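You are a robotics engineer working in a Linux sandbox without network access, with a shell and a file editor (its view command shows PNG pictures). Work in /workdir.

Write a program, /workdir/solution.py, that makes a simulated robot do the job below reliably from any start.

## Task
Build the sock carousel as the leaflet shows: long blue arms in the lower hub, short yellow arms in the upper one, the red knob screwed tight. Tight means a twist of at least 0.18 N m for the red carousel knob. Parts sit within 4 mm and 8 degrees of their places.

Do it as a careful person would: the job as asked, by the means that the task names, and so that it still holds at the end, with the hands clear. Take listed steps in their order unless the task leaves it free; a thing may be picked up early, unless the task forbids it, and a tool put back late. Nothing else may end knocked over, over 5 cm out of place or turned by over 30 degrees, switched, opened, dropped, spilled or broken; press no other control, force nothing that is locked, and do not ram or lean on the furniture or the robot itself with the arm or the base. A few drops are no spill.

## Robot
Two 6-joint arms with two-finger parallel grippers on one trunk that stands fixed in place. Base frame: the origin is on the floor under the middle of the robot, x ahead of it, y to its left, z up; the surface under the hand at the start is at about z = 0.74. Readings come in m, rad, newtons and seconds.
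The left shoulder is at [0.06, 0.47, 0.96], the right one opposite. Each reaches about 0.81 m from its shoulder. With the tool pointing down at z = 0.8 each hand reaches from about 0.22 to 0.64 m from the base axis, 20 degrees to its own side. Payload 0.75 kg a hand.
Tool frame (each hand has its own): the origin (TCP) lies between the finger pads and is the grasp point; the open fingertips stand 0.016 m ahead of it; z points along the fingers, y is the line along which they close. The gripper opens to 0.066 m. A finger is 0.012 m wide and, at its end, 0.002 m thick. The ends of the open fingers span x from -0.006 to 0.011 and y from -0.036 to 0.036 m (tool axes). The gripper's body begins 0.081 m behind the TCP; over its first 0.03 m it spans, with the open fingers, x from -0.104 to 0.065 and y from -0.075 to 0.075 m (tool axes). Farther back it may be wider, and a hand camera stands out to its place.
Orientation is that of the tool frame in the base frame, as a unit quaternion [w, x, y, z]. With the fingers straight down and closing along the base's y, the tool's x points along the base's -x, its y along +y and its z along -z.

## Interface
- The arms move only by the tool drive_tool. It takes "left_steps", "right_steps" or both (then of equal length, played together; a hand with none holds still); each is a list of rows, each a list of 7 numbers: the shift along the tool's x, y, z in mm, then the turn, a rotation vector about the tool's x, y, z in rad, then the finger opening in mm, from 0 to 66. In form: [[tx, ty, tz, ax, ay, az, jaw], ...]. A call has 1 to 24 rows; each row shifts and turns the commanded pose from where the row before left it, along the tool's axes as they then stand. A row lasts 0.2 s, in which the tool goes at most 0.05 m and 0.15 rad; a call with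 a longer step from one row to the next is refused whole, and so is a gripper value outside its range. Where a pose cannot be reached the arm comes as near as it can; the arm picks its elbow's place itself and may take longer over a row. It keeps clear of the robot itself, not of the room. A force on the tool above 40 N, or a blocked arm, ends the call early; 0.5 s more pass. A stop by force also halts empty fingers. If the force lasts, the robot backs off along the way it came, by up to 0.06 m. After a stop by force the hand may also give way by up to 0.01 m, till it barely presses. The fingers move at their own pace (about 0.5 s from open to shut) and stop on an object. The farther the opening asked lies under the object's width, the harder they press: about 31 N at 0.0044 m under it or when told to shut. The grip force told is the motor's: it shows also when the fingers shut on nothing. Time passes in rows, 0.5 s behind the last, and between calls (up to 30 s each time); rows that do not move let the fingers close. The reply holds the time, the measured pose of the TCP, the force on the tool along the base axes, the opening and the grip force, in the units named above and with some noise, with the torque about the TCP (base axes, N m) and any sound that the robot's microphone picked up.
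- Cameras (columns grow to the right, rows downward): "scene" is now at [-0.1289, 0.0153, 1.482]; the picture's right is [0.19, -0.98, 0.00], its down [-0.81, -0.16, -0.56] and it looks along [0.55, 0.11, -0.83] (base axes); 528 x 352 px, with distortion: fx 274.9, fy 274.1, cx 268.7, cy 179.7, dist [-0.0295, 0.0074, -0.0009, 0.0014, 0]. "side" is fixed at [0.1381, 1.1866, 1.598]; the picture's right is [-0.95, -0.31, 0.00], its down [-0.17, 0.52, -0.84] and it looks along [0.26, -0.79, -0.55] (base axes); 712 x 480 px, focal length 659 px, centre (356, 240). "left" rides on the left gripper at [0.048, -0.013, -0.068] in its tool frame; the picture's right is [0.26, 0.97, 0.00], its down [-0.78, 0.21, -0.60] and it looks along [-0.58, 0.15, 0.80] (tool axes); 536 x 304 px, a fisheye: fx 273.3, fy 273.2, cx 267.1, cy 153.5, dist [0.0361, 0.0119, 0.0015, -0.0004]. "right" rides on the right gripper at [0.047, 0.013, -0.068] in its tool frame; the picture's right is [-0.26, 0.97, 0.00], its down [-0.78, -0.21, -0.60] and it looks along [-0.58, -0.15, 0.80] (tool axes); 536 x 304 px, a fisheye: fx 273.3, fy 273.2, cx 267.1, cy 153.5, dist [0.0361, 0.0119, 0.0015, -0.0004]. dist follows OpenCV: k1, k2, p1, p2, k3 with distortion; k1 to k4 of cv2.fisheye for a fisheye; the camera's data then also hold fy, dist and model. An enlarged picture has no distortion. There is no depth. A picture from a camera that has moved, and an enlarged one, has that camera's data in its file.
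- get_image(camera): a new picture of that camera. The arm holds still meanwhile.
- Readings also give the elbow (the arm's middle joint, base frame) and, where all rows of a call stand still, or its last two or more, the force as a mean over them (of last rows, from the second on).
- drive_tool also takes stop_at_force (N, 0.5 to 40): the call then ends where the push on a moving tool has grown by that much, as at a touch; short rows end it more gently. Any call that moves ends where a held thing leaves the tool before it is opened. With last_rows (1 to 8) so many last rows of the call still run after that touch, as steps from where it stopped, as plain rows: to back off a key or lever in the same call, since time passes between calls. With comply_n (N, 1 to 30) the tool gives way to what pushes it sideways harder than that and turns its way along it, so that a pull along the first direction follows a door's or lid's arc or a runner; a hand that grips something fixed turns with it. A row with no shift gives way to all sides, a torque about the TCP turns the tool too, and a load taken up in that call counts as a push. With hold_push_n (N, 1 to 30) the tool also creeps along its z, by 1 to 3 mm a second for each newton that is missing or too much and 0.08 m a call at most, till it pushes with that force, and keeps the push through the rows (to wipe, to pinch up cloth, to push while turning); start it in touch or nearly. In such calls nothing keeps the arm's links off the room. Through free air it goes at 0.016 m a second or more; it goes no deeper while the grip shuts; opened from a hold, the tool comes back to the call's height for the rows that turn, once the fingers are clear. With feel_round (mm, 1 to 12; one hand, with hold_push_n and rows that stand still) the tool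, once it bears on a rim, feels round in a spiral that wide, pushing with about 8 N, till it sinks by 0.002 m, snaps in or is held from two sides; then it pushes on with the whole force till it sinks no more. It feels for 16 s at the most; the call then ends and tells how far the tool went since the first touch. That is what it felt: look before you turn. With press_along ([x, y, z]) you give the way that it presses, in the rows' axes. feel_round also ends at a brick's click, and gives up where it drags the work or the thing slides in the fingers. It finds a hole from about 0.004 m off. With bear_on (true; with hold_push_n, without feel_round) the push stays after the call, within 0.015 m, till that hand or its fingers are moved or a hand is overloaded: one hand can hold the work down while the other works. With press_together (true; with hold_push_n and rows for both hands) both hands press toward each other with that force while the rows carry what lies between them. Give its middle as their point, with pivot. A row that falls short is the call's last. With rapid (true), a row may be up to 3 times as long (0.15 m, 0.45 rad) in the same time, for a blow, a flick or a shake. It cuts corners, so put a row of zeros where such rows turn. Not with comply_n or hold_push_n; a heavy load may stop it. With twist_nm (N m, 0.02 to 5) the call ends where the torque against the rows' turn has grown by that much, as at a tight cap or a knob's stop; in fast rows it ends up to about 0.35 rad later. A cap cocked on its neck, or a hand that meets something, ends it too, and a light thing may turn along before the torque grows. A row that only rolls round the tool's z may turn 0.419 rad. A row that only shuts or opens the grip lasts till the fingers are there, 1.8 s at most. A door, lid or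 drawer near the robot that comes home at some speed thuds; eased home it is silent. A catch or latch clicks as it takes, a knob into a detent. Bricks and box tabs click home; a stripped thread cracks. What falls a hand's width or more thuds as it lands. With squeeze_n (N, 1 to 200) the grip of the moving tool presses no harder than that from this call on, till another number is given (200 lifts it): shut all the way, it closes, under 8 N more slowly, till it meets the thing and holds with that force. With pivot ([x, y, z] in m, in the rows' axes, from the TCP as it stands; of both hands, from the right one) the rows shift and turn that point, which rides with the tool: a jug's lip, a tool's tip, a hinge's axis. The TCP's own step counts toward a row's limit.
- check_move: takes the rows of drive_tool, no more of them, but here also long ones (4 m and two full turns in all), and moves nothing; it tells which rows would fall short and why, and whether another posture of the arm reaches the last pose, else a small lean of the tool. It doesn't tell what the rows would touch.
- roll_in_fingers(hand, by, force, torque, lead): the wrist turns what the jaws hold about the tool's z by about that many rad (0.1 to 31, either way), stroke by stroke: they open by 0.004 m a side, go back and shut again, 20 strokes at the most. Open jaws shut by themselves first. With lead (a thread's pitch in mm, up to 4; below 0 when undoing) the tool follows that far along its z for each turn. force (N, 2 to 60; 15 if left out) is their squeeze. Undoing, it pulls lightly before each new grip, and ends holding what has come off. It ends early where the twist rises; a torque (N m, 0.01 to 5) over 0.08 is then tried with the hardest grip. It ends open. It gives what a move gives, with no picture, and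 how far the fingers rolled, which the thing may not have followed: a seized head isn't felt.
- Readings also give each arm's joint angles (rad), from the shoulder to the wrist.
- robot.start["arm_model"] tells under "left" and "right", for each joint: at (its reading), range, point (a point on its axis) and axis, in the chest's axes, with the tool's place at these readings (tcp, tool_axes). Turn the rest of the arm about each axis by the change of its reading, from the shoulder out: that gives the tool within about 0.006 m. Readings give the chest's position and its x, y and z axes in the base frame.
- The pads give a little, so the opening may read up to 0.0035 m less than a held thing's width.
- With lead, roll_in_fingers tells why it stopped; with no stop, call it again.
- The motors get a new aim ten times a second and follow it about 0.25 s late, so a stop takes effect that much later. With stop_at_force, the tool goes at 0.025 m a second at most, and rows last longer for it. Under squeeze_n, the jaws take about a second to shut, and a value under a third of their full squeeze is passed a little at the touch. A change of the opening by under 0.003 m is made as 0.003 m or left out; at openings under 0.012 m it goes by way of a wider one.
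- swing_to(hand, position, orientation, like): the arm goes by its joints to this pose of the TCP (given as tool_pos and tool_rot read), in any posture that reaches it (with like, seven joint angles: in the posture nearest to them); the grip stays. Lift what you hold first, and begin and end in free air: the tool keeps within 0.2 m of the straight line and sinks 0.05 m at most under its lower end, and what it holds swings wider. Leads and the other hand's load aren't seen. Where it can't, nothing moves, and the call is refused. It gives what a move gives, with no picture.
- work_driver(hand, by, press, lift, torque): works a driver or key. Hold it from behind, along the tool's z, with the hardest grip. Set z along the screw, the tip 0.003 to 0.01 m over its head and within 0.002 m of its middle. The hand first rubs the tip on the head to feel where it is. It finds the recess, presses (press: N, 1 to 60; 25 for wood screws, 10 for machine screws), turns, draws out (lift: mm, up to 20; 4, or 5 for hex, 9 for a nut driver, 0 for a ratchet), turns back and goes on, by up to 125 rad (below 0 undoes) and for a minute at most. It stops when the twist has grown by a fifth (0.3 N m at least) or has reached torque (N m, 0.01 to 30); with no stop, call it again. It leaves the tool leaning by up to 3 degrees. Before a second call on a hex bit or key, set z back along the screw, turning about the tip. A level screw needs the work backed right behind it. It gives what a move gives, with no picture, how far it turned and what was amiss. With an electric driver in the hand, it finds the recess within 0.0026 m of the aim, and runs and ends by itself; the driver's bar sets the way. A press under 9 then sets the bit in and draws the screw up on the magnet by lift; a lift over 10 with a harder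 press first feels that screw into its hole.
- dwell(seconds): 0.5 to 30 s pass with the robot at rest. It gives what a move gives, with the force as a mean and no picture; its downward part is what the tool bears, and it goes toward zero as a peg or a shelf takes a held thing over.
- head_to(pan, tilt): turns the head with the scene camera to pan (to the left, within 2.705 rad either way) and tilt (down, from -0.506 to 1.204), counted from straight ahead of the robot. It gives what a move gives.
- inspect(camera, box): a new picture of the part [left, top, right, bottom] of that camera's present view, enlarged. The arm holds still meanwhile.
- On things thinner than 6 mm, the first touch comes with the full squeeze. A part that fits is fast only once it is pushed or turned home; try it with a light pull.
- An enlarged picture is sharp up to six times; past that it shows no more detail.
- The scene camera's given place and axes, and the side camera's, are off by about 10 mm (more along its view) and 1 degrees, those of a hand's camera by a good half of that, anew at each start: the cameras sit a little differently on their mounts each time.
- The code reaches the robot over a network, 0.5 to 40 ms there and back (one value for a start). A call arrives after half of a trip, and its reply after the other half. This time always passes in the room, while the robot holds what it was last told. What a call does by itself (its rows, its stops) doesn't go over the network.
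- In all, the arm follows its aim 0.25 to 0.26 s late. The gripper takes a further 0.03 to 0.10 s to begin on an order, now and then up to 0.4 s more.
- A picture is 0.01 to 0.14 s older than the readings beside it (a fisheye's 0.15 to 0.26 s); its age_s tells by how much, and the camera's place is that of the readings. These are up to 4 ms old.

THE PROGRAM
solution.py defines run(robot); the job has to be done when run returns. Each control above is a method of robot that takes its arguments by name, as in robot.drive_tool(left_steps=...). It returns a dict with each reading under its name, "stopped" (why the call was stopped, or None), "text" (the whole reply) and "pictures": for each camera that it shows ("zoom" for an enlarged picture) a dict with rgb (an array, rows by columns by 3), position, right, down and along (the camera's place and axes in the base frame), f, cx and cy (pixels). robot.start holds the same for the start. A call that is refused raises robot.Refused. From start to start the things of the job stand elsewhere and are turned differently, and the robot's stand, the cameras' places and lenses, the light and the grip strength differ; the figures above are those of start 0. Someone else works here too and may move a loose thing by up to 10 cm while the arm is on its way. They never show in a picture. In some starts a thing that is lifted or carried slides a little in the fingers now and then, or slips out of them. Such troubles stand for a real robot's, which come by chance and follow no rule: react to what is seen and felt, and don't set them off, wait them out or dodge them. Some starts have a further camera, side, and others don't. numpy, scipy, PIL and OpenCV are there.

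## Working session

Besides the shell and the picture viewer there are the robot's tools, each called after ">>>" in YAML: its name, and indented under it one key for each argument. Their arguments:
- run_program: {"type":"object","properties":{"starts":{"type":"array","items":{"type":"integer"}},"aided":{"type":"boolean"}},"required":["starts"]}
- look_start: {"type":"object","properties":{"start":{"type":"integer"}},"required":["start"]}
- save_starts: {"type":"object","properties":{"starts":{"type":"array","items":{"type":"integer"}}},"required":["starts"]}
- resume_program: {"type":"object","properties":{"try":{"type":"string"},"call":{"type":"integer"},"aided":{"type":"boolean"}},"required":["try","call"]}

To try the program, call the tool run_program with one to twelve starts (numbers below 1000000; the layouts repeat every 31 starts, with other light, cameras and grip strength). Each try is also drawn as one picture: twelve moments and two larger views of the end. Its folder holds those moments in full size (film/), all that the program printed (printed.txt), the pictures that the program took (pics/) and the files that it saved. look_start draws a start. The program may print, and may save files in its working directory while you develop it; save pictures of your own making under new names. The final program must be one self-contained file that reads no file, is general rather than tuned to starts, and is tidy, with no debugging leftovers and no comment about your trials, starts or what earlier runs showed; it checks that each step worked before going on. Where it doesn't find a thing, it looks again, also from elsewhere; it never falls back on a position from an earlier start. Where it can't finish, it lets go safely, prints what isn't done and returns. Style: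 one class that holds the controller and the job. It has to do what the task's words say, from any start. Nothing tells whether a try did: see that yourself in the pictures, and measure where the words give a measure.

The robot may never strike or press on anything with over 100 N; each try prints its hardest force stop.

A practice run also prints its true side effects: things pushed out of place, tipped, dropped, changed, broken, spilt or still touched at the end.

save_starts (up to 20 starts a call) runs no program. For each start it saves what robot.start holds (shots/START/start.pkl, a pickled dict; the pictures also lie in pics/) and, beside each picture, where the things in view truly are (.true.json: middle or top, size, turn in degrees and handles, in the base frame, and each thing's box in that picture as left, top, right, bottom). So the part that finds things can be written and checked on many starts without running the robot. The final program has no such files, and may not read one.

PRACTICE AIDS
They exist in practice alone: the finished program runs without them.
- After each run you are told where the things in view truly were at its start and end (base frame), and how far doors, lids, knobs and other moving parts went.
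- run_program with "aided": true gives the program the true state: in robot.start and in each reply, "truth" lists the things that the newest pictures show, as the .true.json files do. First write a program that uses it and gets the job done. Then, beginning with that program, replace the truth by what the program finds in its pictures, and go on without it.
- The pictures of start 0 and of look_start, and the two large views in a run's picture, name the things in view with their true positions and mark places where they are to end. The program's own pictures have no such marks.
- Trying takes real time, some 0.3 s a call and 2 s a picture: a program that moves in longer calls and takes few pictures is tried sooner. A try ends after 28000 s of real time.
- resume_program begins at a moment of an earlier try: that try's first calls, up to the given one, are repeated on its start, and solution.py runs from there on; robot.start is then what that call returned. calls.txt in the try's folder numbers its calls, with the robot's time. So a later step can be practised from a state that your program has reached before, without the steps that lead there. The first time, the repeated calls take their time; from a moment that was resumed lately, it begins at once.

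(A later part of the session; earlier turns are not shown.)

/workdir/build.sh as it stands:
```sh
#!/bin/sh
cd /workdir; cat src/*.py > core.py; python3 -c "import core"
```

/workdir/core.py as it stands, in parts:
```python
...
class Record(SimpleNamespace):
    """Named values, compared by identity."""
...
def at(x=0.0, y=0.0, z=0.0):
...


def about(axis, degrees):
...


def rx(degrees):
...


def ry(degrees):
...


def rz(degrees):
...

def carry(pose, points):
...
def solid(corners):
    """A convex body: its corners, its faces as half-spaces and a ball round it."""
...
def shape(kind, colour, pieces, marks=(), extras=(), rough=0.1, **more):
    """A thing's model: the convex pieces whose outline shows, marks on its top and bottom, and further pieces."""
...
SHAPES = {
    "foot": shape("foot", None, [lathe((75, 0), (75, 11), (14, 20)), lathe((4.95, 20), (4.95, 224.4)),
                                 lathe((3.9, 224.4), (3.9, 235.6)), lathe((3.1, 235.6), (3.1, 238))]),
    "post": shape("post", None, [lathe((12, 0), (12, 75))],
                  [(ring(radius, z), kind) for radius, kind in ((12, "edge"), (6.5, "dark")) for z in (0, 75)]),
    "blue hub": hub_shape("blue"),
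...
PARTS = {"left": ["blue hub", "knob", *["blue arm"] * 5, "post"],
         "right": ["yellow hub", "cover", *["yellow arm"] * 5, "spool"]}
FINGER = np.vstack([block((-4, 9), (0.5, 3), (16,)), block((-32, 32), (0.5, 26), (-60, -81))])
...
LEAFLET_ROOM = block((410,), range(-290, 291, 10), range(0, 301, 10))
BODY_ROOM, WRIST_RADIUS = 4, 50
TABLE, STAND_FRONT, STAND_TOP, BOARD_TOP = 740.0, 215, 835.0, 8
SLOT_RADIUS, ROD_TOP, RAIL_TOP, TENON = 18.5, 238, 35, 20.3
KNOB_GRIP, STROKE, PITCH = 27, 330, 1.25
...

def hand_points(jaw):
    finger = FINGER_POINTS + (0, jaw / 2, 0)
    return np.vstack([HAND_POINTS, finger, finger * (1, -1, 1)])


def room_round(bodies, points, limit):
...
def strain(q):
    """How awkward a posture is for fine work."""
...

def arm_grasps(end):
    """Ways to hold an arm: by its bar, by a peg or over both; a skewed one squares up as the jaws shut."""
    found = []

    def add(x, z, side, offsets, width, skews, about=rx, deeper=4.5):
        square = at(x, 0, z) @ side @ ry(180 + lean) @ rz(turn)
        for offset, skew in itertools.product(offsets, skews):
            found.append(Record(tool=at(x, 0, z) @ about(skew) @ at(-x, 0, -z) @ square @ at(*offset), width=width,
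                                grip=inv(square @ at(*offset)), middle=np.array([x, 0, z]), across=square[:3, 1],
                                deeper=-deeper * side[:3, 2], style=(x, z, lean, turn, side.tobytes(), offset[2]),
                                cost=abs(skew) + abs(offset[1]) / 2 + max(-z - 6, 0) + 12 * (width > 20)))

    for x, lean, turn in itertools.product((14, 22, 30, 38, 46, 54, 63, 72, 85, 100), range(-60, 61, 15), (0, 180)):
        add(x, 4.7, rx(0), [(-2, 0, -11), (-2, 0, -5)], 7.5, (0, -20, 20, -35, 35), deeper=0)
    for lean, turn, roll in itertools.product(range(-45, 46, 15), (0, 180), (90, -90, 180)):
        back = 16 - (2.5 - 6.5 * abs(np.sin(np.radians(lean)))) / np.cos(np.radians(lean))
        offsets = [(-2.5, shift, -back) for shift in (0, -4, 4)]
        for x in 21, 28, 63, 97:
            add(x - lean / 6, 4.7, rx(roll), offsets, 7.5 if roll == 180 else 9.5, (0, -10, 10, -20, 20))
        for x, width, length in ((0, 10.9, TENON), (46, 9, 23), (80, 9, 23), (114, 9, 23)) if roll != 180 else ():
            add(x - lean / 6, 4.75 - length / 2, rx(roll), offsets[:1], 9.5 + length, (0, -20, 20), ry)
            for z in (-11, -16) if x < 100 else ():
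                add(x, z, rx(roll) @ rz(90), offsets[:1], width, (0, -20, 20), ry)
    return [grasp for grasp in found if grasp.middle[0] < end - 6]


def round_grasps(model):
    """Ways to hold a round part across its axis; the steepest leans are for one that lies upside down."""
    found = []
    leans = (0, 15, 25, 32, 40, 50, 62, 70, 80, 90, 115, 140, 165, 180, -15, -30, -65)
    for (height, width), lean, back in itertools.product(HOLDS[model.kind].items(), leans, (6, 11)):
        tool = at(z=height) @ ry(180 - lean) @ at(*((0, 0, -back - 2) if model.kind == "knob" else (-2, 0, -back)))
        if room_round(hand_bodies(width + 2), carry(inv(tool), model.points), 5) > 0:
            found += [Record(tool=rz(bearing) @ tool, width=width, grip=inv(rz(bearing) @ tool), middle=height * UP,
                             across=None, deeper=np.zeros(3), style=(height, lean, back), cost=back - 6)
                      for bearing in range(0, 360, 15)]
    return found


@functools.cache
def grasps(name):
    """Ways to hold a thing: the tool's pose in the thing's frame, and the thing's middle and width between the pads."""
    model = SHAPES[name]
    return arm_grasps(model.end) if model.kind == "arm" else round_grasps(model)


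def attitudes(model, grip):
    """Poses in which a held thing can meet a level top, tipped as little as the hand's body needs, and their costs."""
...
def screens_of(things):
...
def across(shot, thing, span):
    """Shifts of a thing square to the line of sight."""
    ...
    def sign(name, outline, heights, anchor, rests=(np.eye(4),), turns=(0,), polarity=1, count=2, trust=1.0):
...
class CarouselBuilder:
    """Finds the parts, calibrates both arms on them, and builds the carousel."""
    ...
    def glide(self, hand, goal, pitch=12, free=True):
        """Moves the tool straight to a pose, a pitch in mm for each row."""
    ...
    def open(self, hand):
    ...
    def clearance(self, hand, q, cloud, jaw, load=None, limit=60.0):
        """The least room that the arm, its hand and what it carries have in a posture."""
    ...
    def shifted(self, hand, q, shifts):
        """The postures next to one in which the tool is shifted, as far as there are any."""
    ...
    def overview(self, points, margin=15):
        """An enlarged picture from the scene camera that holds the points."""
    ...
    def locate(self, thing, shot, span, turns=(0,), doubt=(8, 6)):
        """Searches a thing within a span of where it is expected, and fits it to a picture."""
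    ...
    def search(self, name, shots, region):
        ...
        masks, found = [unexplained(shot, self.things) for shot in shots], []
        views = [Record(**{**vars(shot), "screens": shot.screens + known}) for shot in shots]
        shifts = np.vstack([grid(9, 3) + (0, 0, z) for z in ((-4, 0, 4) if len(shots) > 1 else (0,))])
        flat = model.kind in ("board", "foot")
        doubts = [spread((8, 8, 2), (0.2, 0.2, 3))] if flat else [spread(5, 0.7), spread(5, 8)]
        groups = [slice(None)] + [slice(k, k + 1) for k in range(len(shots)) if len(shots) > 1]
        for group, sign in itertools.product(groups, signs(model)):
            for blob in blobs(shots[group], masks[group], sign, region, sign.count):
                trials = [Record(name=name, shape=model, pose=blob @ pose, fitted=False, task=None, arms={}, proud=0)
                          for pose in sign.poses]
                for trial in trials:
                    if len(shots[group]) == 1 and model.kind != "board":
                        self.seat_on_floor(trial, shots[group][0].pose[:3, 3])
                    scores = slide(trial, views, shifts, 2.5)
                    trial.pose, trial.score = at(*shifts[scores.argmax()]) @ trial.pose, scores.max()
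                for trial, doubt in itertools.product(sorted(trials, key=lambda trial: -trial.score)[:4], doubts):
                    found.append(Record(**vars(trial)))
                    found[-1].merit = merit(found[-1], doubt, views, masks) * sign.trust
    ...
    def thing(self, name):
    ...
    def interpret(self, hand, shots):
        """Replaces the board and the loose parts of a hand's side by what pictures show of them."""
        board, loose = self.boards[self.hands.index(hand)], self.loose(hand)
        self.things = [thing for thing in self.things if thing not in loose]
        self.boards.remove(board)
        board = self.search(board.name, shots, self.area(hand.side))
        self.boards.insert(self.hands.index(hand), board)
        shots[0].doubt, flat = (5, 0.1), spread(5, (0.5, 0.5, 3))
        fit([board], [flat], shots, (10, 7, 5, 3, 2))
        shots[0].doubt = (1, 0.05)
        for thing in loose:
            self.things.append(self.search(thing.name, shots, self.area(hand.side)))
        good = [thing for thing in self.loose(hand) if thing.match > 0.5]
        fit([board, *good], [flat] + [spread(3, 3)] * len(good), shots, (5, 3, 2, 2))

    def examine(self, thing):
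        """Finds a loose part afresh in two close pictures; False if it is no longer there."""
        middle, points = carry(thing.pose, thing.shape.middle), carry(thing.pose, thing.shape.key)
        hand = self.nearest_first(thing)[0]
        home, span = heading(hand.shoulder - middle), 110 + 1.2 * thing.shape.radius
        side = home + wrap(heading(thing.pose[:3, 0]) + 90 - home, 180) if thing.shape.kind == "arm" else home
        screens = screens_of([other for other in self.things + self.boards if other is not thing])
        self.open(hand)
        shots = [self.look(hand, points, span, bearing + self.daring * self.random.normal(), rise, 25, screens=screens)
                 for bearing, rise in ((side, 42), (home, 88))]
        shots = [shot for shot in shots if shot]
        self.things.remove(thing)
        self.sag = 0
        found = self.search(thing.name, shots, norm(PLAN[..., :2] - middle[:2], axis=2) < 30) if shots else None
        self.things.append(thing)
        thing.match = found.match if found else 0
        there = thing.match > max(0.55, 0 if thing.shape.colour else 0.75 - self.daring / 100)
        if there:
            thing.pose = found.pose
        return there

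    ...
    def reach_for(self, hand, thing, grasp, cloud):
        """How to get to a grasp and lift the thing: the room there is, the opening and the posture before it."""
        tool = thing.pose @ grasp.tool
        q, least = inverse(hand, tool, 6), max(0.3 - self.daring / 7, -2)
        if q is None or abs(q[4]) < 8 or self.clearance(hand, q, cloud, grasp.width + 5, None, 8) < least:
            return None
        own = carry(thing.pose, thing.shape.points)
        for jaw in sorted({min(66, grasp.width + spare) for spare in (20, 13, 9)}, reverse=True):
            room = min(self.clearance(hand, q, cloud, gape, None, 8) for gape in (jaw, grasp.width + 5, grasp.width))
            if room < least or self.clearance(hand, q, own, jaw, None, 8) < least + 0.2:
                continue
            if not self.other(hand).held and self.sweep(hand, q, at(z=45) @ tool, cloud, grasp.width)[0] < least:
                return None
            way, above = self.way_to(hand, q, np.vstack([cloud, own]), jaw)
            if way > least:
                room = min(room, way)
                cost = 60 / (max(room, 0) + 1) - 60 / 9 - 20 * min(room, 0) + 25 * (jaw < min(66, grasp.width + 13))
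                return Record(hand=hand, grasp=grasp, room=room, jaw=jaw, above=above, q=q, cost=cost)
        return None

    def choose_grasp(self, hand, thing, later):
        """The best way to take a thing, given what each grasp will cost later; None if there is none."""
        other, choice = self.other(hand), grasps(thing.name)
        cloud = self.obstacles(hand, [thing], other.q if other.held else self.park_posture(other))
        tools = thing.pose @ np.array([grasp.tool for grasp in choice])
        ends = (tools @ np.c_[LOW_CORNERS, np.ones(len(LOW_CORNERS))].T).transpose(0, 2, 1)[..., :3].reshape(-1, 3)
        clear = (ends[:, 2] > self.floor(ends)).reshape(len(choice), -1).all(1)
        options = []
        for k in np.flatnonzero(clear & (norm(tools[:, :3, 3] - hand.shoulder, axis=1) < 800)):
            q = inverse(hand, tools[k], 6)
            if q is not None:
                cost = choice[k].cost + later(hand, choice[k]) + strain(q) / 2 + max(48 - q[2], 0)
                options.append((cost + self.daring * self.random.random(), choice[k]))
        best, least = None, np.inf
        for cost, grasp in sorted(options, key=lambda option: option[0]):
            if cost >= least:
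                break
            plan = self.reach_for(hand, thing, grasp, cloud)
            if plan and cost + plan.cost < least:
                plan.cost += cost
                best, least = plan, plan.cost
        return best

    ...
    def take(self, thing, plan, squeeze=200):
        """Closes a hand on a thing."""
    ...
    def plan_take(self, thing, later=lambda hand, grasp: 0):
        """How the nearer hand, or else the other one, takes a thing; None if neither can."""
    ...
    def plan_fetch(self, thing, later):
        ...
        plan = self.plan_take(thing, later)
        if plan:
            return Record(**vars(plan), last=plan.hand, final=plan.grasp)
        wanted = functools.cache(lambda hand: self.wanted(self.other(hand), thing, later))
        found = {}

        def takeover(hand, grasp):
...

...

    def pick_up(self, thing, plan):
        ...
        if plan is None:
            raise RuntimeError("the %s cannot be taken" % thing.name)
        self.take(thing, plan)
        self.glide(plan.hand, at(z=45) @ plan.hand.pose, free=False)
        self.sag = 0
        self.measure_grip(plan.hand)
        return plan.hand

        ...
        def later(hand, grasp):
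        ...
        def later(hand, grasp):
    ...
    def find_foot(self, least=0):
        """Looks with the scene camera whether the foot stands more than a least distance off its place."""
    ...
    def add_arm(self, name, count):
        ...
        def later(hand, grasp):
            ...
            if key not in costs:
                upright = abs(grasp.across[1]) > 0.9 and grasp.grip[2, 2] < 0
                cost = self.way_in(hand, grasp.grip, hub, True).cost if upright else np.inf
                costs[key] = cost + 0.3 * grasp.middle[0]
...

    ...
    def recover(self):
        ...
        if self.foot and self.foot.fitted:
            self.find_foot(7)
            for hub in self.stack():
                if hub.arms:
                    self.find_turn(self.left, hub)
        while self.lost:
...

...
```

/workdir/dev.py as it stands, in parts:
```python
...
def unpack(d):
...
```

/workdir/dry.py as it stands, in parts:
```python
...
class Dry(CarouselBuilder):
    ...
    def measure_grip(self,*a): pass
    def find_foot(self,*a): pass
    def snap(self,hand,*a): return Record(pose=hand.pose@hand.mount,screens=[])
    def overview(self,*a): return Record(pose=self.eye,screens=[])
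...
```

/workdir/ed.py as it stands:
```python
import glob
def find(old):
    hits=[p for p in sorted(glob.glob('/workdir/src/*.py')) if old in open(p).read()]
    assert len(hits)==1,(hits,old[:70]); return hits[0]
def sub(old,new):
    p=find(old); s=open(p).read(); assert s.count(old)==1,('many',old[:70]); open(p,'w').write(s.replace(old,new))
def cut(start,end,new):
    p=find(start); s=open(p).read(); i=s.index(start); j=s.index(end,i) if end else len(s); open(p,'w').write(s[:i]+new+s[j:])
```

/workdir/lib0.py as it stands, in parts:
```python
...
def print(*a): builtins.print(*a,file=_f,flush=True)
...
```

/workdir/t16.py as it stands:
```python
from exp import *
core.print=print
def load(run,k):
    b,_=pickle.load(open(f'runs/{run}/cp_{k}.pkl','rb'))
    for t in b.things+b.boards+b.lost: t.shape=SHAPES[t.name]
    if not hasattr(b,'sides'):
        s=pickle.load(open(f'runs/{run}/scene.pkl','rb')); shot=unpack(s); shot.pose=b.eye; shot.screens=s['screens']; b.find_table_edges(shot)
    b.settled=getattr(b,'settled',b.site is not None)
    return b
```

View /workdir/v/a.png

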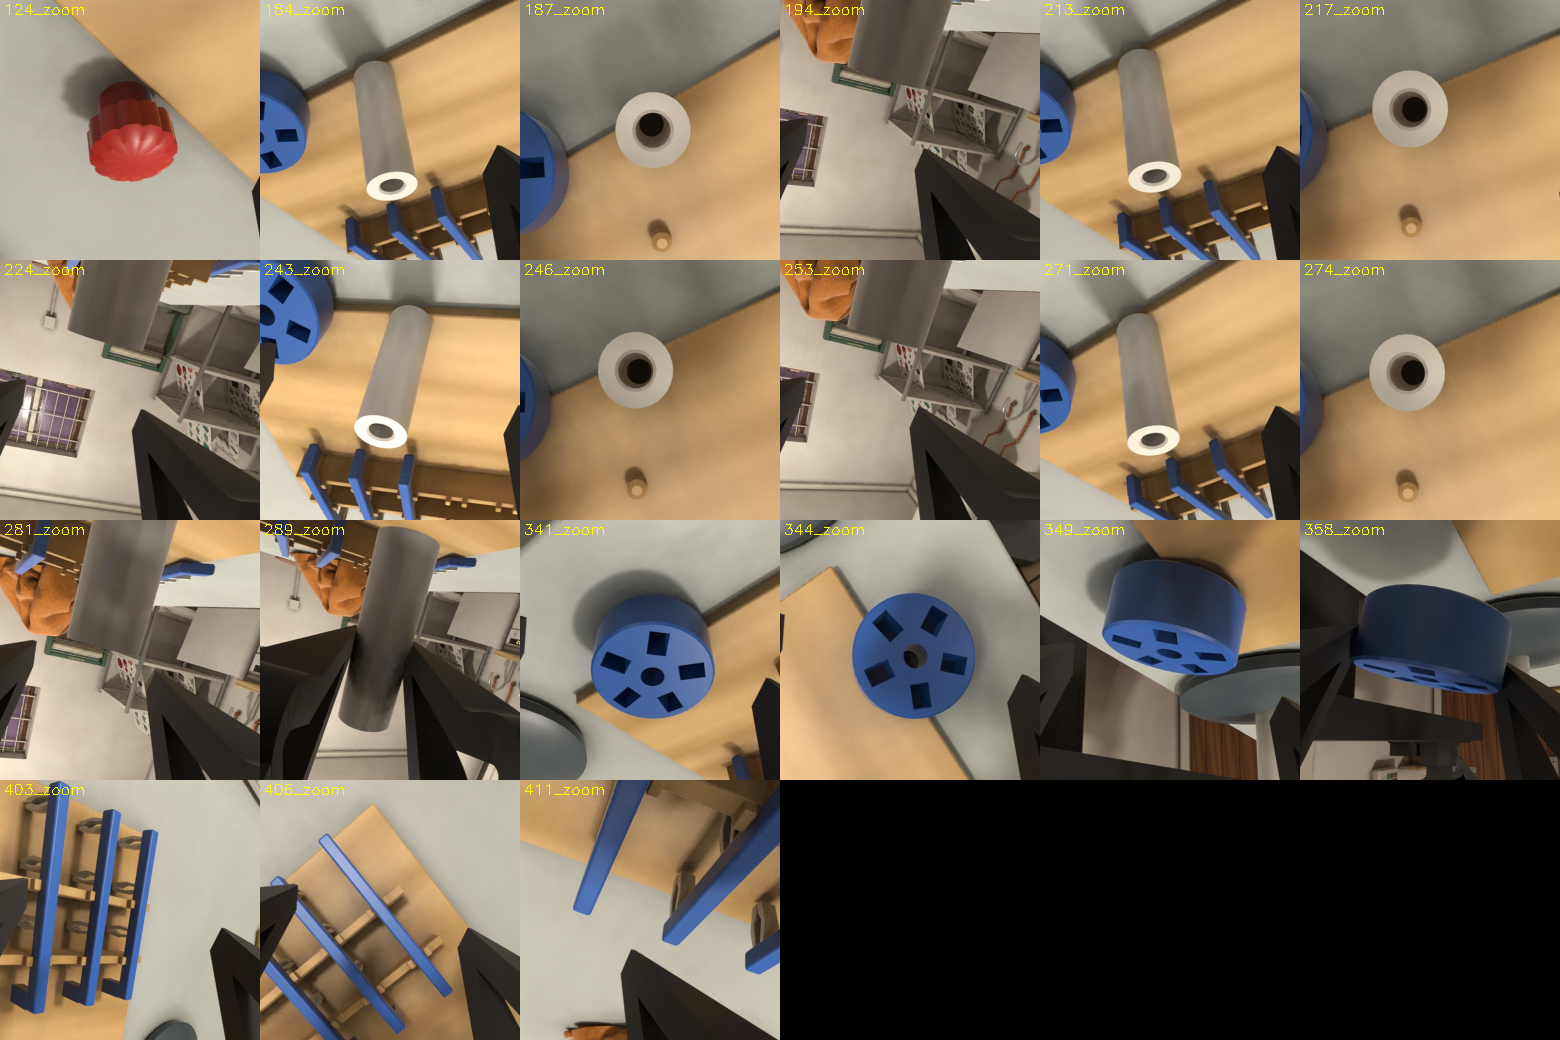

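```bash
cd /workdir; cat > e42.py <<'E'
from ed import *
sub('''def hand_points(jaw):''','''@functools.cache
def shutting(jaw, width):
    """The bodies that the fingers sweep as they shut from an opening on a width."""
    swept = np.vstack([FINGER + (0, gape / 2, 0) for gape in (jaw, width)])
    return [(np.eye(4), solid(swept * (1, side, 1)), 0) for side in (1, -1)]


def hand_points(jaw):''')
cut('def arm_grasps(end):','def round_grasps(model):','''def arm_grasps(end):
    """Ways to hold an arm: by its bar, by a peg or over both; a skewed one squares up as the jaws shut."""
    found = []

    def add(x, z, side, offsets, width, skews, about=rx, deeper=4.5, spares=SPARES):
        square = at(x, 0, z) @ side @ ry(180 + lean) @ rz(turn)
        for offset, skew in itertools.product(offsets, skews):
            found.append(Record(tool=at(x, 0, z) @ about(skew) @ at(-x, 0, -z) @ square @ at(*offset), width=width,
                                grip=inv(square @ at(*offset)), middle=np.array([x, 0, z]), across=square[:3, 1],
                                deeper=-deeper * side[:3, 2], style=(x, z, lean, turn, side.tobytes(), offset[2]),
                                cost=abs(skew) + abs(offset[1]) / 2 + max(-z - 6, 0) + 12 * (width > 20),
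                                spares=spares, family=(z, width, deeper)))

    def back(overlap):
        """How far the TCP stays behind the middle for the fingertips' lowest corner to pass that by an overlap."""
        return 16 - (overlap - 6.5 * abs(np.sin(np.radians(lean)))) / np.cos(np.radians(lean))

    for x, lean, turn in itertools.product((14, 22, 30, 38, 46, 54, 63, 72, 85, 100), range(-60, 61, 15), (0, 180)):
        add(x, 4.7, rx(0), [(-2, 0, -11), (-2, 0, -5)], 7.5, (0, -20, 20, -35, 35), deeper=0)
    # An arm that stands beside a rail is held by its top edge, with the jaws too narrow to get round the rail.
    for x, lean, turn in itertools.product(range(28, 93, 4), (0, -15, 15), (0, 180)):
        add(x, 7, rx(0), [(-2.5, 0, -back(-0.5))], 7.5, (0,), deeper=6.5, spares=(8,))
    for lean, turn, roll in itertools.product(range(-45, 46, 15), (0, 180), (90, -90, 180)):
        offsets = [(-2.5, shift, -back(2.5)) for shift in (0, -4, 4)]
        for x in 21, 28, 63, 97:
            add(x - lean / 6, 4.7, rx(roll), offsets, 7.5 if roll == 180 else 9.5, (0, -10, 10, -20, 20))
        for x, width, length in ((0, 10.9, TENON), (46, 9, 23), (80, 9, 23), (114, 9, 23)) if roll != 180 else ():
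            add(x - lean / 6, 4.75 - length / 2, rx(roll), offsets[:1], 9.5 + length, (0, -20, 20), ry)
            for z in (-11, -16) if x < 100 else ():
                add(x, z, rx(roll) @ rz(90), offsets[:1], width, (0, -20, 20), ry)
    return [grasp for grasp in found if grasp.middle[0] < end - 6]


''')
sub('''style=(height, lean, back), cost=back - 6)
''','''style=(height, lean, back), cost=back - 6,
                             spares=SPARES, family=lean)
''')
sub("BODY_ROOM, WRIST_RADIUS = 4, 50\n","BODY_ROOM, WRIST_RADIUS = 4, 50\nSPARES = 20, 13, 9  # by how much the jaws may stand wider than what they take, the best first\n")
sub("max(0.3 - self.daring / 7, -2)","max(0.3 - self.daring / 7, -1.5)")
sub('''        own = carry(thing.pose, thing.shape.points)
        for jaw in sorted({min(66, grasp.width + spare) for spare in (20, 13, 9)}, reverse=True):
            room = min(self.clearance(hand, q, cloud, gape, None, 8) for gape in (jaw, grasp.width + 5, grasp.width))
''','''        own, near = carry(thing.pose, thing.shape.points), carry(inv(tool), cloud)
        for jaw in sorted({min(66, grasp.width + spare) for spare in grasp.spares}, reverse=True):
            room = room_round(shutting(jaw, grasp.width), near, self.clearance(hand, q, cloud, jaw, None, 8))
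''')
sub('''                cost = choice[k].cost + later(hand, choice[k]) + strain(q) / 2 + max(48 - q[2], 0)
''','''                cost = choice[k].cost + later(hand, choice[k]) + strain(q) / 2 + max(48 - q[2], 0)
                cost += 45 * thing.tried.count(choice[k].family)
''')
sub('''fitted=False, task=None, arms={}, proud=0)
                          for pose in sign.poses]''','''fitted=False, task=None, arms={}, proud=0,
                                 tried=()) for pose in sign.poses]''')
sub('''        self.take(thing, plan)
        self.glide(plan.hand, at(z=45) @ plan.hand.pose, free=False)
        self.sag = 0
''','''        thing.tried += (plan.grasp.family,)
        self.take(thing, plan)
        self.glide(plan.hand, at(z=45) @ plan.hand.pose, free=False)
        thing.tried, self.sag = (), 0
''')
sub('''            if plan:
                first(plan)''','''            if plan and (plan.room > 4 or plan.grasp.family not in thing.tried):
                first(plan)''')
sub("upright = abs(grasp.across[1]) > 0.9 and grasp.grip[2, 2] < 0\n","upright = abs(grasp.across[1]) > 0.9 and grasp.grip[2, 2] < 0 and not grasp.deeper.any()\n")
sub('''        shots[0].doubt = (1, 0.05)
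''','''        shots[0].doubt, board.eye = (1, 0.05), shots[0].pose
''')
sub('''    def examine(self, thing):''','''    def find_board(self, board):
        """Looks with the scene camera whether a board has been shifted."""
        shot = self.overview(carry(board.pose, board.shape.key), 30)
        shot.pose, shot.doubt, shot.screens = board.eye, (0.1, 0.01), shot.screens + screens_of(self.things)
        seen = Record(shape=board.shape, pose=board.pose)
        if self.locate(seen, shot, 30, (0, -3, 3), ((8, 8, 0.1), (0.02, 0.02, 3))) > 0.6:
            if norm(carry(seen.pose, board.shape.key) - carry(board.pose, board.shape.key), axis=1).max() > 4:
                board.pose = seen.pose

    def examine(self, thing):''')
sub('''            self.find_foot(7)
''','''            self.find_foot(7)
            for board in self.boards:
                self.find_board(board)
''')
E
python3 e42.py; ./build.sh; awk 'length>120' core.py
python3 - <<'E'
s=open('t16.py').read()
s=s.replace("t.shape=SHAPES[t.name]","t.shape=SHAPES[t.name]; t.tried=getattr(t,'tried',())")
open('t16.py','w').write(s)
s=open('dry.py').read()
s=s.replace("    def find_foot(self,*a): pass","    def find_foot(self,*a): pass\n    def find_board(self,*a): pass")
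open('dry.py','w').write(s)
E
cat > v4.py <<'E'
from t16 import *
import glob
# board re-finding from perturbed poses
for run in sorted(glob.glob('runs/030_*'))+sorted(glob.glob('runs/029_*')):
    run=run[5:]; b=load(run,0); o=[]
    for B,side in zip(b.boards,('left','right')):
        d=pickle.load(open(f'runs/{run}/survey_{side}.pkl','rb'))[0]; true=B.pose; B.eye=d['pose']
        def ov(*a): s=unpack(d); s.screens=list(d['screens']); return s
        b.overview=ov; ms=[]
        loc=b.locate
        def lo(t,*a,**k): m=CarouselBuilder.locate(b,t,*a,**k); ms.append((m,t.pose)); return m
        b.locate=lo
        for sh in (at(),at(14,-5)@rz(0),at(-22,8)):
            B.pose=sh@true@rz(2*(sh[0,3]>0)); CarouselBuilder.find_board(b,B)
        o+=['%.2f/%.1f'%(m,norm(carry(p,B.shape.key)-carry(true,B.shape.key),axis=1).max()) for m,p in ms]; B.pose=true
    print(run,o)
E
python3 v4.py
```

```text
030_start113 ['0.71/1.0', '0.71/1.0', '0.71/1.0', '0.99/0.7', '0.99/0.7', '0.99/0.7']
030_start118 ['0.97/1.7', '0.97/1.7', '0.97/1.7', '0.90/2.0', '0.91/2.0', '0.90/2.0']
030_start80 ['0.67/0.8', '0.67/0.8', '0.67/0.8', '0.90/0.4', '0.90/0.4', '0.90/0.4']
030_start84 ['0.75/3.1', '0.76/3.1', '0.75/3.1', '0.77/1.1', '0.77/1.1', '0.78/1.1']
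030_start86 ['0.90/2.2', '0.90/2.2', '0.90/2.2', '0.71/2.8', '0.69/2.8', '0.71/2.8']
030_start89 ['0.86/0.6', '0.84/0.6', '0.86/0.6', '0.94/1.4', '0.94/1.5', '0.94/1.4']
030_start90 ['0.80/1.3', '0.79/1.3', '0.80/1.3', '0.83/2.5', '0.83/2.5', '0.83/2.4']
030_start91 ['0.97/0.4', '0.98/0.4', '0.97/0.4', '0.97/0.2', '0.97/0.2', '0.97/0.2']
030_start92 ['0.67/3.6', '0.67/3.6', '0.67/3.6', '0.90/0.1', '0.90/0.1', '0.90/0.1']
029_start77 ['0.96/2.7', '0.96/2.7', '0.96/2.7', '0.89/0.4', '0.89/0.4', '0.89/0.4']
029_start78 ['0.80/0.8', '0.80/0.8', '0.80/0.8', '0.99/0.5', '0.99/0.5', '0.99/0.5']
029_start79 ['0.65/2.1', '0.65/2.0', '0.65/2.1', '0.79/1.0', '0.80/1.1', '0.79/1.0']
029_start81 ['0.92/1.4', '0.85/1.3', '0.92/1.4', '0.78/3.1', '0.79/3.2', '0.79/3.1']
029_start82 ['0.72/1.9', '0.72/1.9', '0.72/1.9', '0.99/0.2', '0.99/0.1', '0.99/0.2']
029_start83 ['0.96/1.1', '0.96/1.1', '0.96/1.1', '0.91/0.4', '0.92/0.5', '0.91/0.5']
029_start85 ['0.91/0.4', '0.92/0.4', '0.90/0.4', '0.99/0.6', '0.99/0.6', '0.99/0.6']
029_start87 ['0.92/1.6', '0.92/1.6', '0.91/1.6', '0.98/0.6', '0.98/0.6', '0.98/0.6']
029_start88 ['0.84/2.6', '0.81/3.1', '0.84/2.7', '0.96/0.5', '0.97/0.5', '0.96/0.5']
```

```bash
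cd /workdir; python3 - <<'E'
from ed import *
sub("def add(x, z, side, offsets, width, skews, about=rx, deeper=4.5, spares=SPARES):","def add(x, z, side, offsets, width, skews, about=rx, deeper=4.5, spares=SPARES, cost=0):")
sub("cost=abs(skew) + abs(offset[1]) / 2 + max(-z - 6, 0) + 12 * (width > 20),","cost=cost + abs(skew) + abs(offset[1]) / 2 + max(-z - 6, 0) + 12 * (width > 20),")
sub("deeper=6.5, spares=(8,))","deeper=6.5, spares=(8,), cost=15 + abs(lean) / 2)")
E
./build.sh; cat > v5.py <<'E'
from t16 import *
import glob
b=load('028_start70',0); b.sag=0; b.daring=0
for side,name in ((0,'blue arm'),(1,'yellow arm')):
    B=b.boards[side]; arm=next(t for t in b.things if t.name==name); b.things=[t for t in b.things if t is arm or t.name=='foot' or t.name not in PARTS[b.hands[side].name]]
    for x,y,dz in [(27.8,40,0),(27.8,53,-2),(31,0,0),(35,66,0),(42,60,1),(56.2,47,0),(14.2,60,0),(69.8,60,0),(52,72,2)]:
        o=[]
        for tried in ((),((4.7,7.5,0),)):
            arm.pose=B.pose@at(x,y,31+dz)@rz(-90); arm.tried=tried; b.sag=0; t=time.process_time()
            p=b.plan_take(arm); o.append(p and '%s x%d lean%d jaw%.0f room %.1f cost %.0f %.1fs'%(p.grasp.family,p.grasp.style[0],p.grasp.style[2],p.jaw,p.room,p.cost,time.process_time()-t))
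        print(name,x,y,dz,o)
E
python3 v5.py
```

```text
blue arm 27.8 40 0 ['(7, 7.5, 6.5) x60 lean0 jaw16 room 3.3 cost 48 4.8s', '(7, 7.5, 6.5) x60 lean0 jaw16 room 3.3 cost 48 2.1s']
blue arm 27.8 53 -2 ['(7, 7.5, 6.5) x32 lean0 jaw16 room 1.5 cost 58 5.1s', '(7, 7.5, 6.5) x32 lean0 jaw16 room 1.5 cost 58 2.8s']
blue arm 31 0 0 ['(7, 7.5, 6.5) x60 lean0 jaw16 room 3.3 cost 51 4.6s', '(7, 7.5, 6.5) x60 lean0 jaw16 room 3.3 cost 51 2.1s']
blue arm 35 66 0 ['(7, 7.5, 6.5) x44 lean0 jaw16 room 3.5 cost 48 5.8s', '(7, 7.5, 6.5) x44 lean0 jaw16 room 3.5 cost 48 2.9s']
blue arm 42 60 1 ['(4.7, 7.5, 0) x85 lean-15 jaw20 room 2.3 cost 14 10.6s', '(7, 7.5, 6.5) x28 lean0 jaw16 room 6.2 cost 43 6.2s']
blue arm 56.2 47 0 ['(7, 7.5, 6.5) x28 lean-15 jaw16 room 3.9 cost 58 4.7s', '(7, 7.5, 6.5) x28 lean-15 jaw16 room 3.9 cost 58 2.4s']
blue arm 14.2 60 0 ['(7, 7.5, 6.5) x40 lean0 jaw16 room 3.3 cost 48 5.3s', '(7, 7.5, 6.5) x40 lean0 jaw16 room 3.3 cost 48 2.7s']
blue arm 69.8 60 0 ['(7, 7.5, 6.5) x40 lean0 jaw16 room 3.3 cost 64 4.4s', '(7, 7.5, 6.5) x40 lean0 jaw16 room 3.3 cost 64 2.3s']
blue arm 52 72 2 ['(4.7, 7.5, 0) x14 lean0 jaw28 room 0.8 cost 47 6.6s', '(7, 7.5, 6.5) x52 lean0 jaw16 room 3.9 cost 50 3.0s']
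yellow arm 27.8 40 0 ['(7, 7.5, 6.5) x60 lean15 jaw16 room 3.6 cost 56 3.1s', '(7, 7.5, 6.5) x60 lean15 jaw16 room 3.6 cost 56 1.6s']
yellow arm 27.8 53 -2 ['(7, 7.5, 6.5) x72 lean15 jaw16 room 2.0 cost 62 3.2s', '(7, 7.5, 6.5) x72 lean15 jaw16 room 2.0 cost 62 1.8s']
yellow arm 31 0 0 ['(7, 7.5, 6.5) x60 lean0 jaw16 room 3.3 cost 50 3.3s', '(7, 7.5, 6.5) x60 lean0 jaw16 room 3.3 cost 50 1.6s']
yellow arm 35 66 0 ['(7, 7.5, 6.5) x44 lean15 jaw16 room 3.0 cost 67 2.8s', '(7, 7.5, 6.5) x44 lean15 jaw16 room 3.0 cost 67 1.7s']
yellow arm 42 60 1 ['(4.7, 7.5, 0) x72 lean30 jaw20 room 1.8 cost 17 3.3s', '(7, 7.5, 6.5) x76 lean15 jaw16 room 7.3 cost 55 4.8s']
yellow arm 56.2 47 0 ['(7, 7.5, 6.5) x68 lean15 jaw16 room 3.0 cost 72 2.4s', '(7, 7.5, 6.5) x68 lean15 jaw16 room 3.0 cost 72 1.6s']
yellow arm 14.2 60 0 ['(7, 7.5, 6.5) x80 lean0 jaw16 room 3.3 cost 49 3.5s', '(7, 7.5, 6.5) x80 lean0 jaw16 room 3.3 cost 49 1.9s']
yellow arm 69.8 60 0 ['(7, 7.5, 6.5) x80 lean15 jaw16 room 3.7 cost 82 1.6s', '(7, 7.5, 6.5) x80 lean15 jaw16 room 3.7 cost 82 1.0s']
yellow arm 52 72 2 ['(4.7, 7.5, 0) x54 lean0 jaw28 room 0.8 cost 47 2.8s', '(7, 7.5, 6.5) x48 lean15 jaw16 room 4.4 cost 77 1.8s']
```

```bash
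cd /workdir && ls && ls src old runs | head -100 && ./build.sh && wc -l core.py solution.py && awk 'length>120' core.py | wc -l && diff core.py solution.py | head -250
```

```text
__pycache__
armfits.pkl
brief.sh
build.sh
cal0.pkl
cal2.pkl
cal5.pkl
core.py
d1.txt
d2.txt
dev.py
dry.py
e1.py
e2.py
e29.py
e29b.py
e29c.py
e29d.py
e29e.py
e3.py
e4.py
e40.py
e41.py
e42.py
ed.py
ex1.py
ex2.py
exp.py
hubfits.pkl
lib0.py
mc1.py
mont.py
ob1.py
ob2.py
ob3.py
old
pics
runs
sc.py
shots
show.sh
solution.py
src
st1.py
st2.py
start0
stub.sh
t1.py
t10.py
t11.py
t12.py
t13.py
t14.py
t15.py
t16.py
t17.py
t18.py
t19.py
t2.py
t20.py
t21.py
t22.py
t23.py
t24.py
t25.py
t26.py
t27.py
t28.py
t29.py
t3.py
t30.py
t31.py
t32.py
t4.py
t5.py
t6.py
t7.py
t8.py
t9.py
tiles.py
tru.py
v
v1.py
v2.py
v3.py
v4.py
v5.py
vis0.py
old:
core_030.py
core_031a.py
src_021
src_024
src_025
src_027
src_028
src_029
src_030
src_031
src_a

runs:
003_start0
004_start0
005_start0
006_start0
006_start1
006_start13
007_start0
007_start1
008_start0
008_start2
008_start5
009_start2
010_start2
011_start2
012_start2
013_start0
013_start1
013_start10
013_start11
013_start2
013_start3
013_start4
013_start5
013_start6
013_start7
013_start8
013_start9
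014_start2
014_start7
015_start2
016_start2
017_start2
018_start0
018_start2
018_start5
019_start5
020_start5
021_start0
021_start2
021_start5
022_start0
022_start18
022_start2
022_start20
022_start25
022_start5
024_start32
024_start34
024_start35
024_start37
024_start38
024_start39
024_start40
024_start41
024_start42
024_start43
024_start44
024_start45
025_start2
026_start2
027_start22
027_start24
027_start49
027_start65
027_start66
027_start67
027_start69
027_start72
027_start75
028_start62
028_start63
028_start64
028_start68
028_start70
028_start71
028_start73
028_start74
028_start76
029_start77
029_start78
029_start79
029_start81
029_start82
029_start83
029_start85
029_start87
  2691 core.py
  2662 solution.py
  5353 total
0
320d319
< SPARES = 20, 13, 9  # by how much the jaws may stand wider than what they take, the best first
340,346d338
< @functools.cache
< def shutting(jaw, width):
<     """The bodies that the fingers sweep as they shut from an opening on a width."""
<     swept = np.vstack([FINGER + (0, gape / 2, 0) for gape in (jaw, width)])
<     return [(np.eye(4), solid(swept * (1, side, 1)), 0) for side in (1, -1)]
< 
< 
392c384
<     def add(x, z, side, offsets, width, skews, about=rx, deeper=4.5, spares=SPARES, cost=0):
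---
>     def add(x, z, side, offsets, width, skews, about=rx, deeper=4.5):
398,403c390
<                                 cost=cost + abs(skew) + abs(offset[1]) / 2 + max(-z - 6, 0) + 12 * (width > 20),
<                                 spares=spares, family=(z, width, deeper)))
< 
<     def back(overlap):
<         """How far the TCP stays behind the middle for the fingertips' lowest corner to pass that by an overlap."""
<         return 16 - (overlap - 6.5 * abs(np.sin(np.radians(lean)))) / np.cos(np.radians(lean))
---
>                                 cost=abs(skew) + abs(offset[1]) / 2 + max(-z - 6, 0) + 12 * (width > 20)))
407,409d393
<     # An arm that stands beside a rail is held by its top edge, with the jaws too narrow to get round the rail.
<     for x, lean, turn in itertools.product(range(28, 93, 4), (0, -15, 15), (0, 180)):
<         add(x, 7, rx(0), [(-2.5, 0, -back(-0.5))], 7.5, (0,), deeper=6.5, spares=(8,), cost=15 + abs(lean) / 2)
411c395,396
<         offsets = [(-2.5, shift, -back(2.5)) for shift in (0, -4, 4)]
---
>         back = 16 - (2.5 - 6.5 * abs(np.sin(np.radians(lean)))) / np.cos(np.radians(lean))
>         offsets = [(-2.5, shift, -back) for shift in (0, -4, 4)]
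429,430c414
<                              across=None, deeper=np.zeros(3), style=(height, lean, back), cost=back - 6,
<                              spares=SPARES, family=lean)
---
>                              across=None, deeper=np.zeros(3), style=(height, lean, back), cost=back - 6)
1403,1404c1387,1388
<                 trials = [Record(name=name, shape=model, pose=blob @ pose, fitted=False, task=None, arms={}, proud=0,
<                                  tried=()) for pose in sign.poses]
---
>                 trials = [Record(name=name, shape=model, pose=blob @ pose, fitted=False, task=None, arms={}, proud=0)
>                           for pose in sign.poses]
1515c1499
<         shots[0].doubt, board.eye = (1, 0.05), shots[0].pose
---
>         shots[0].doubt = (1, 0.05)
1521,1529d1504
<     def find_board(self, board):
<         """Looks with the scene camera whether a board has been shifted."""
<         shot = self.overview(carry(board.pose, board.shape.key), 30)
<         shot.pose, shot.doubt, shot.screens = board.eye, (0.1, 0.01), shot.screens + screens_of(self.things)
<         seen = Record(shape=board.shape, pose=board.pose)
<         if self.locate(seen, shot, 30, (0, -3, 3), ((8, 8, 0.1), (0.02, 0.02, 3))) > 0.6:
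<             if norm(carry(seen.pose, board.shape.key) - carry(board.pose, board.shape.key), axis=1).max() > 4:
<                 board.pose = seen.pose
< 
1617c1592
<         q, least = inverse(hand, tool, 6), max(0.3 - self.daring / 7, -1.5)
---
>         q, least = inverse(hand, tool, 6), max(0.3 - self.daring / 7, -2)
1620,1622c1595,1597
<         own, near = carry(thing.pose, thing.shape.points), carry(inv(tool), cloud)
<         for jaw in sorted({min(66, grasp.width + spare) for spare in grasp.spares}, reverse=True):
<             room = room_round(shutting(jaw, grasp.width), near, self.clearance(hand, q, cloud, jaw, None, 8))
---
>         own = carry(thing.pose, thing.shape.points)
>         for jaw in sorted({min(66, grasp.width + spare) for spare in (20, 13, 9)}, reverse=True):
>             room = min(self.clearance(hand, q, cloud, gape, None, 8) for gape in (jaw, grasp.width + 5, grasp.width))
1646d1620
<                 cost += 45 * thing.tried.count(choice[k].family)
1846d1819
<         thing.tried += (plan.grasp.family,)
1849c1822
<         thing.tried, self.sag = (), 0
---
>         self.sag = 0
1858c1831
<             if plan and (plan.room > 4 or plan.grasp.family not in thing.tried):
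---
>             if plan:
2509c2482
<                 upright = abs(grasp.across[1]) > 0.9 and grasp.grip[2, 2] < 0 and not grasp.deeper.any()
---
>                 upright = abs(grasp.across[1]) > 0.9 and grasp.grip[2, 2] < 0
2621,2622d2593
<             for board in self.boards:
<                 self.find_board(board)
```

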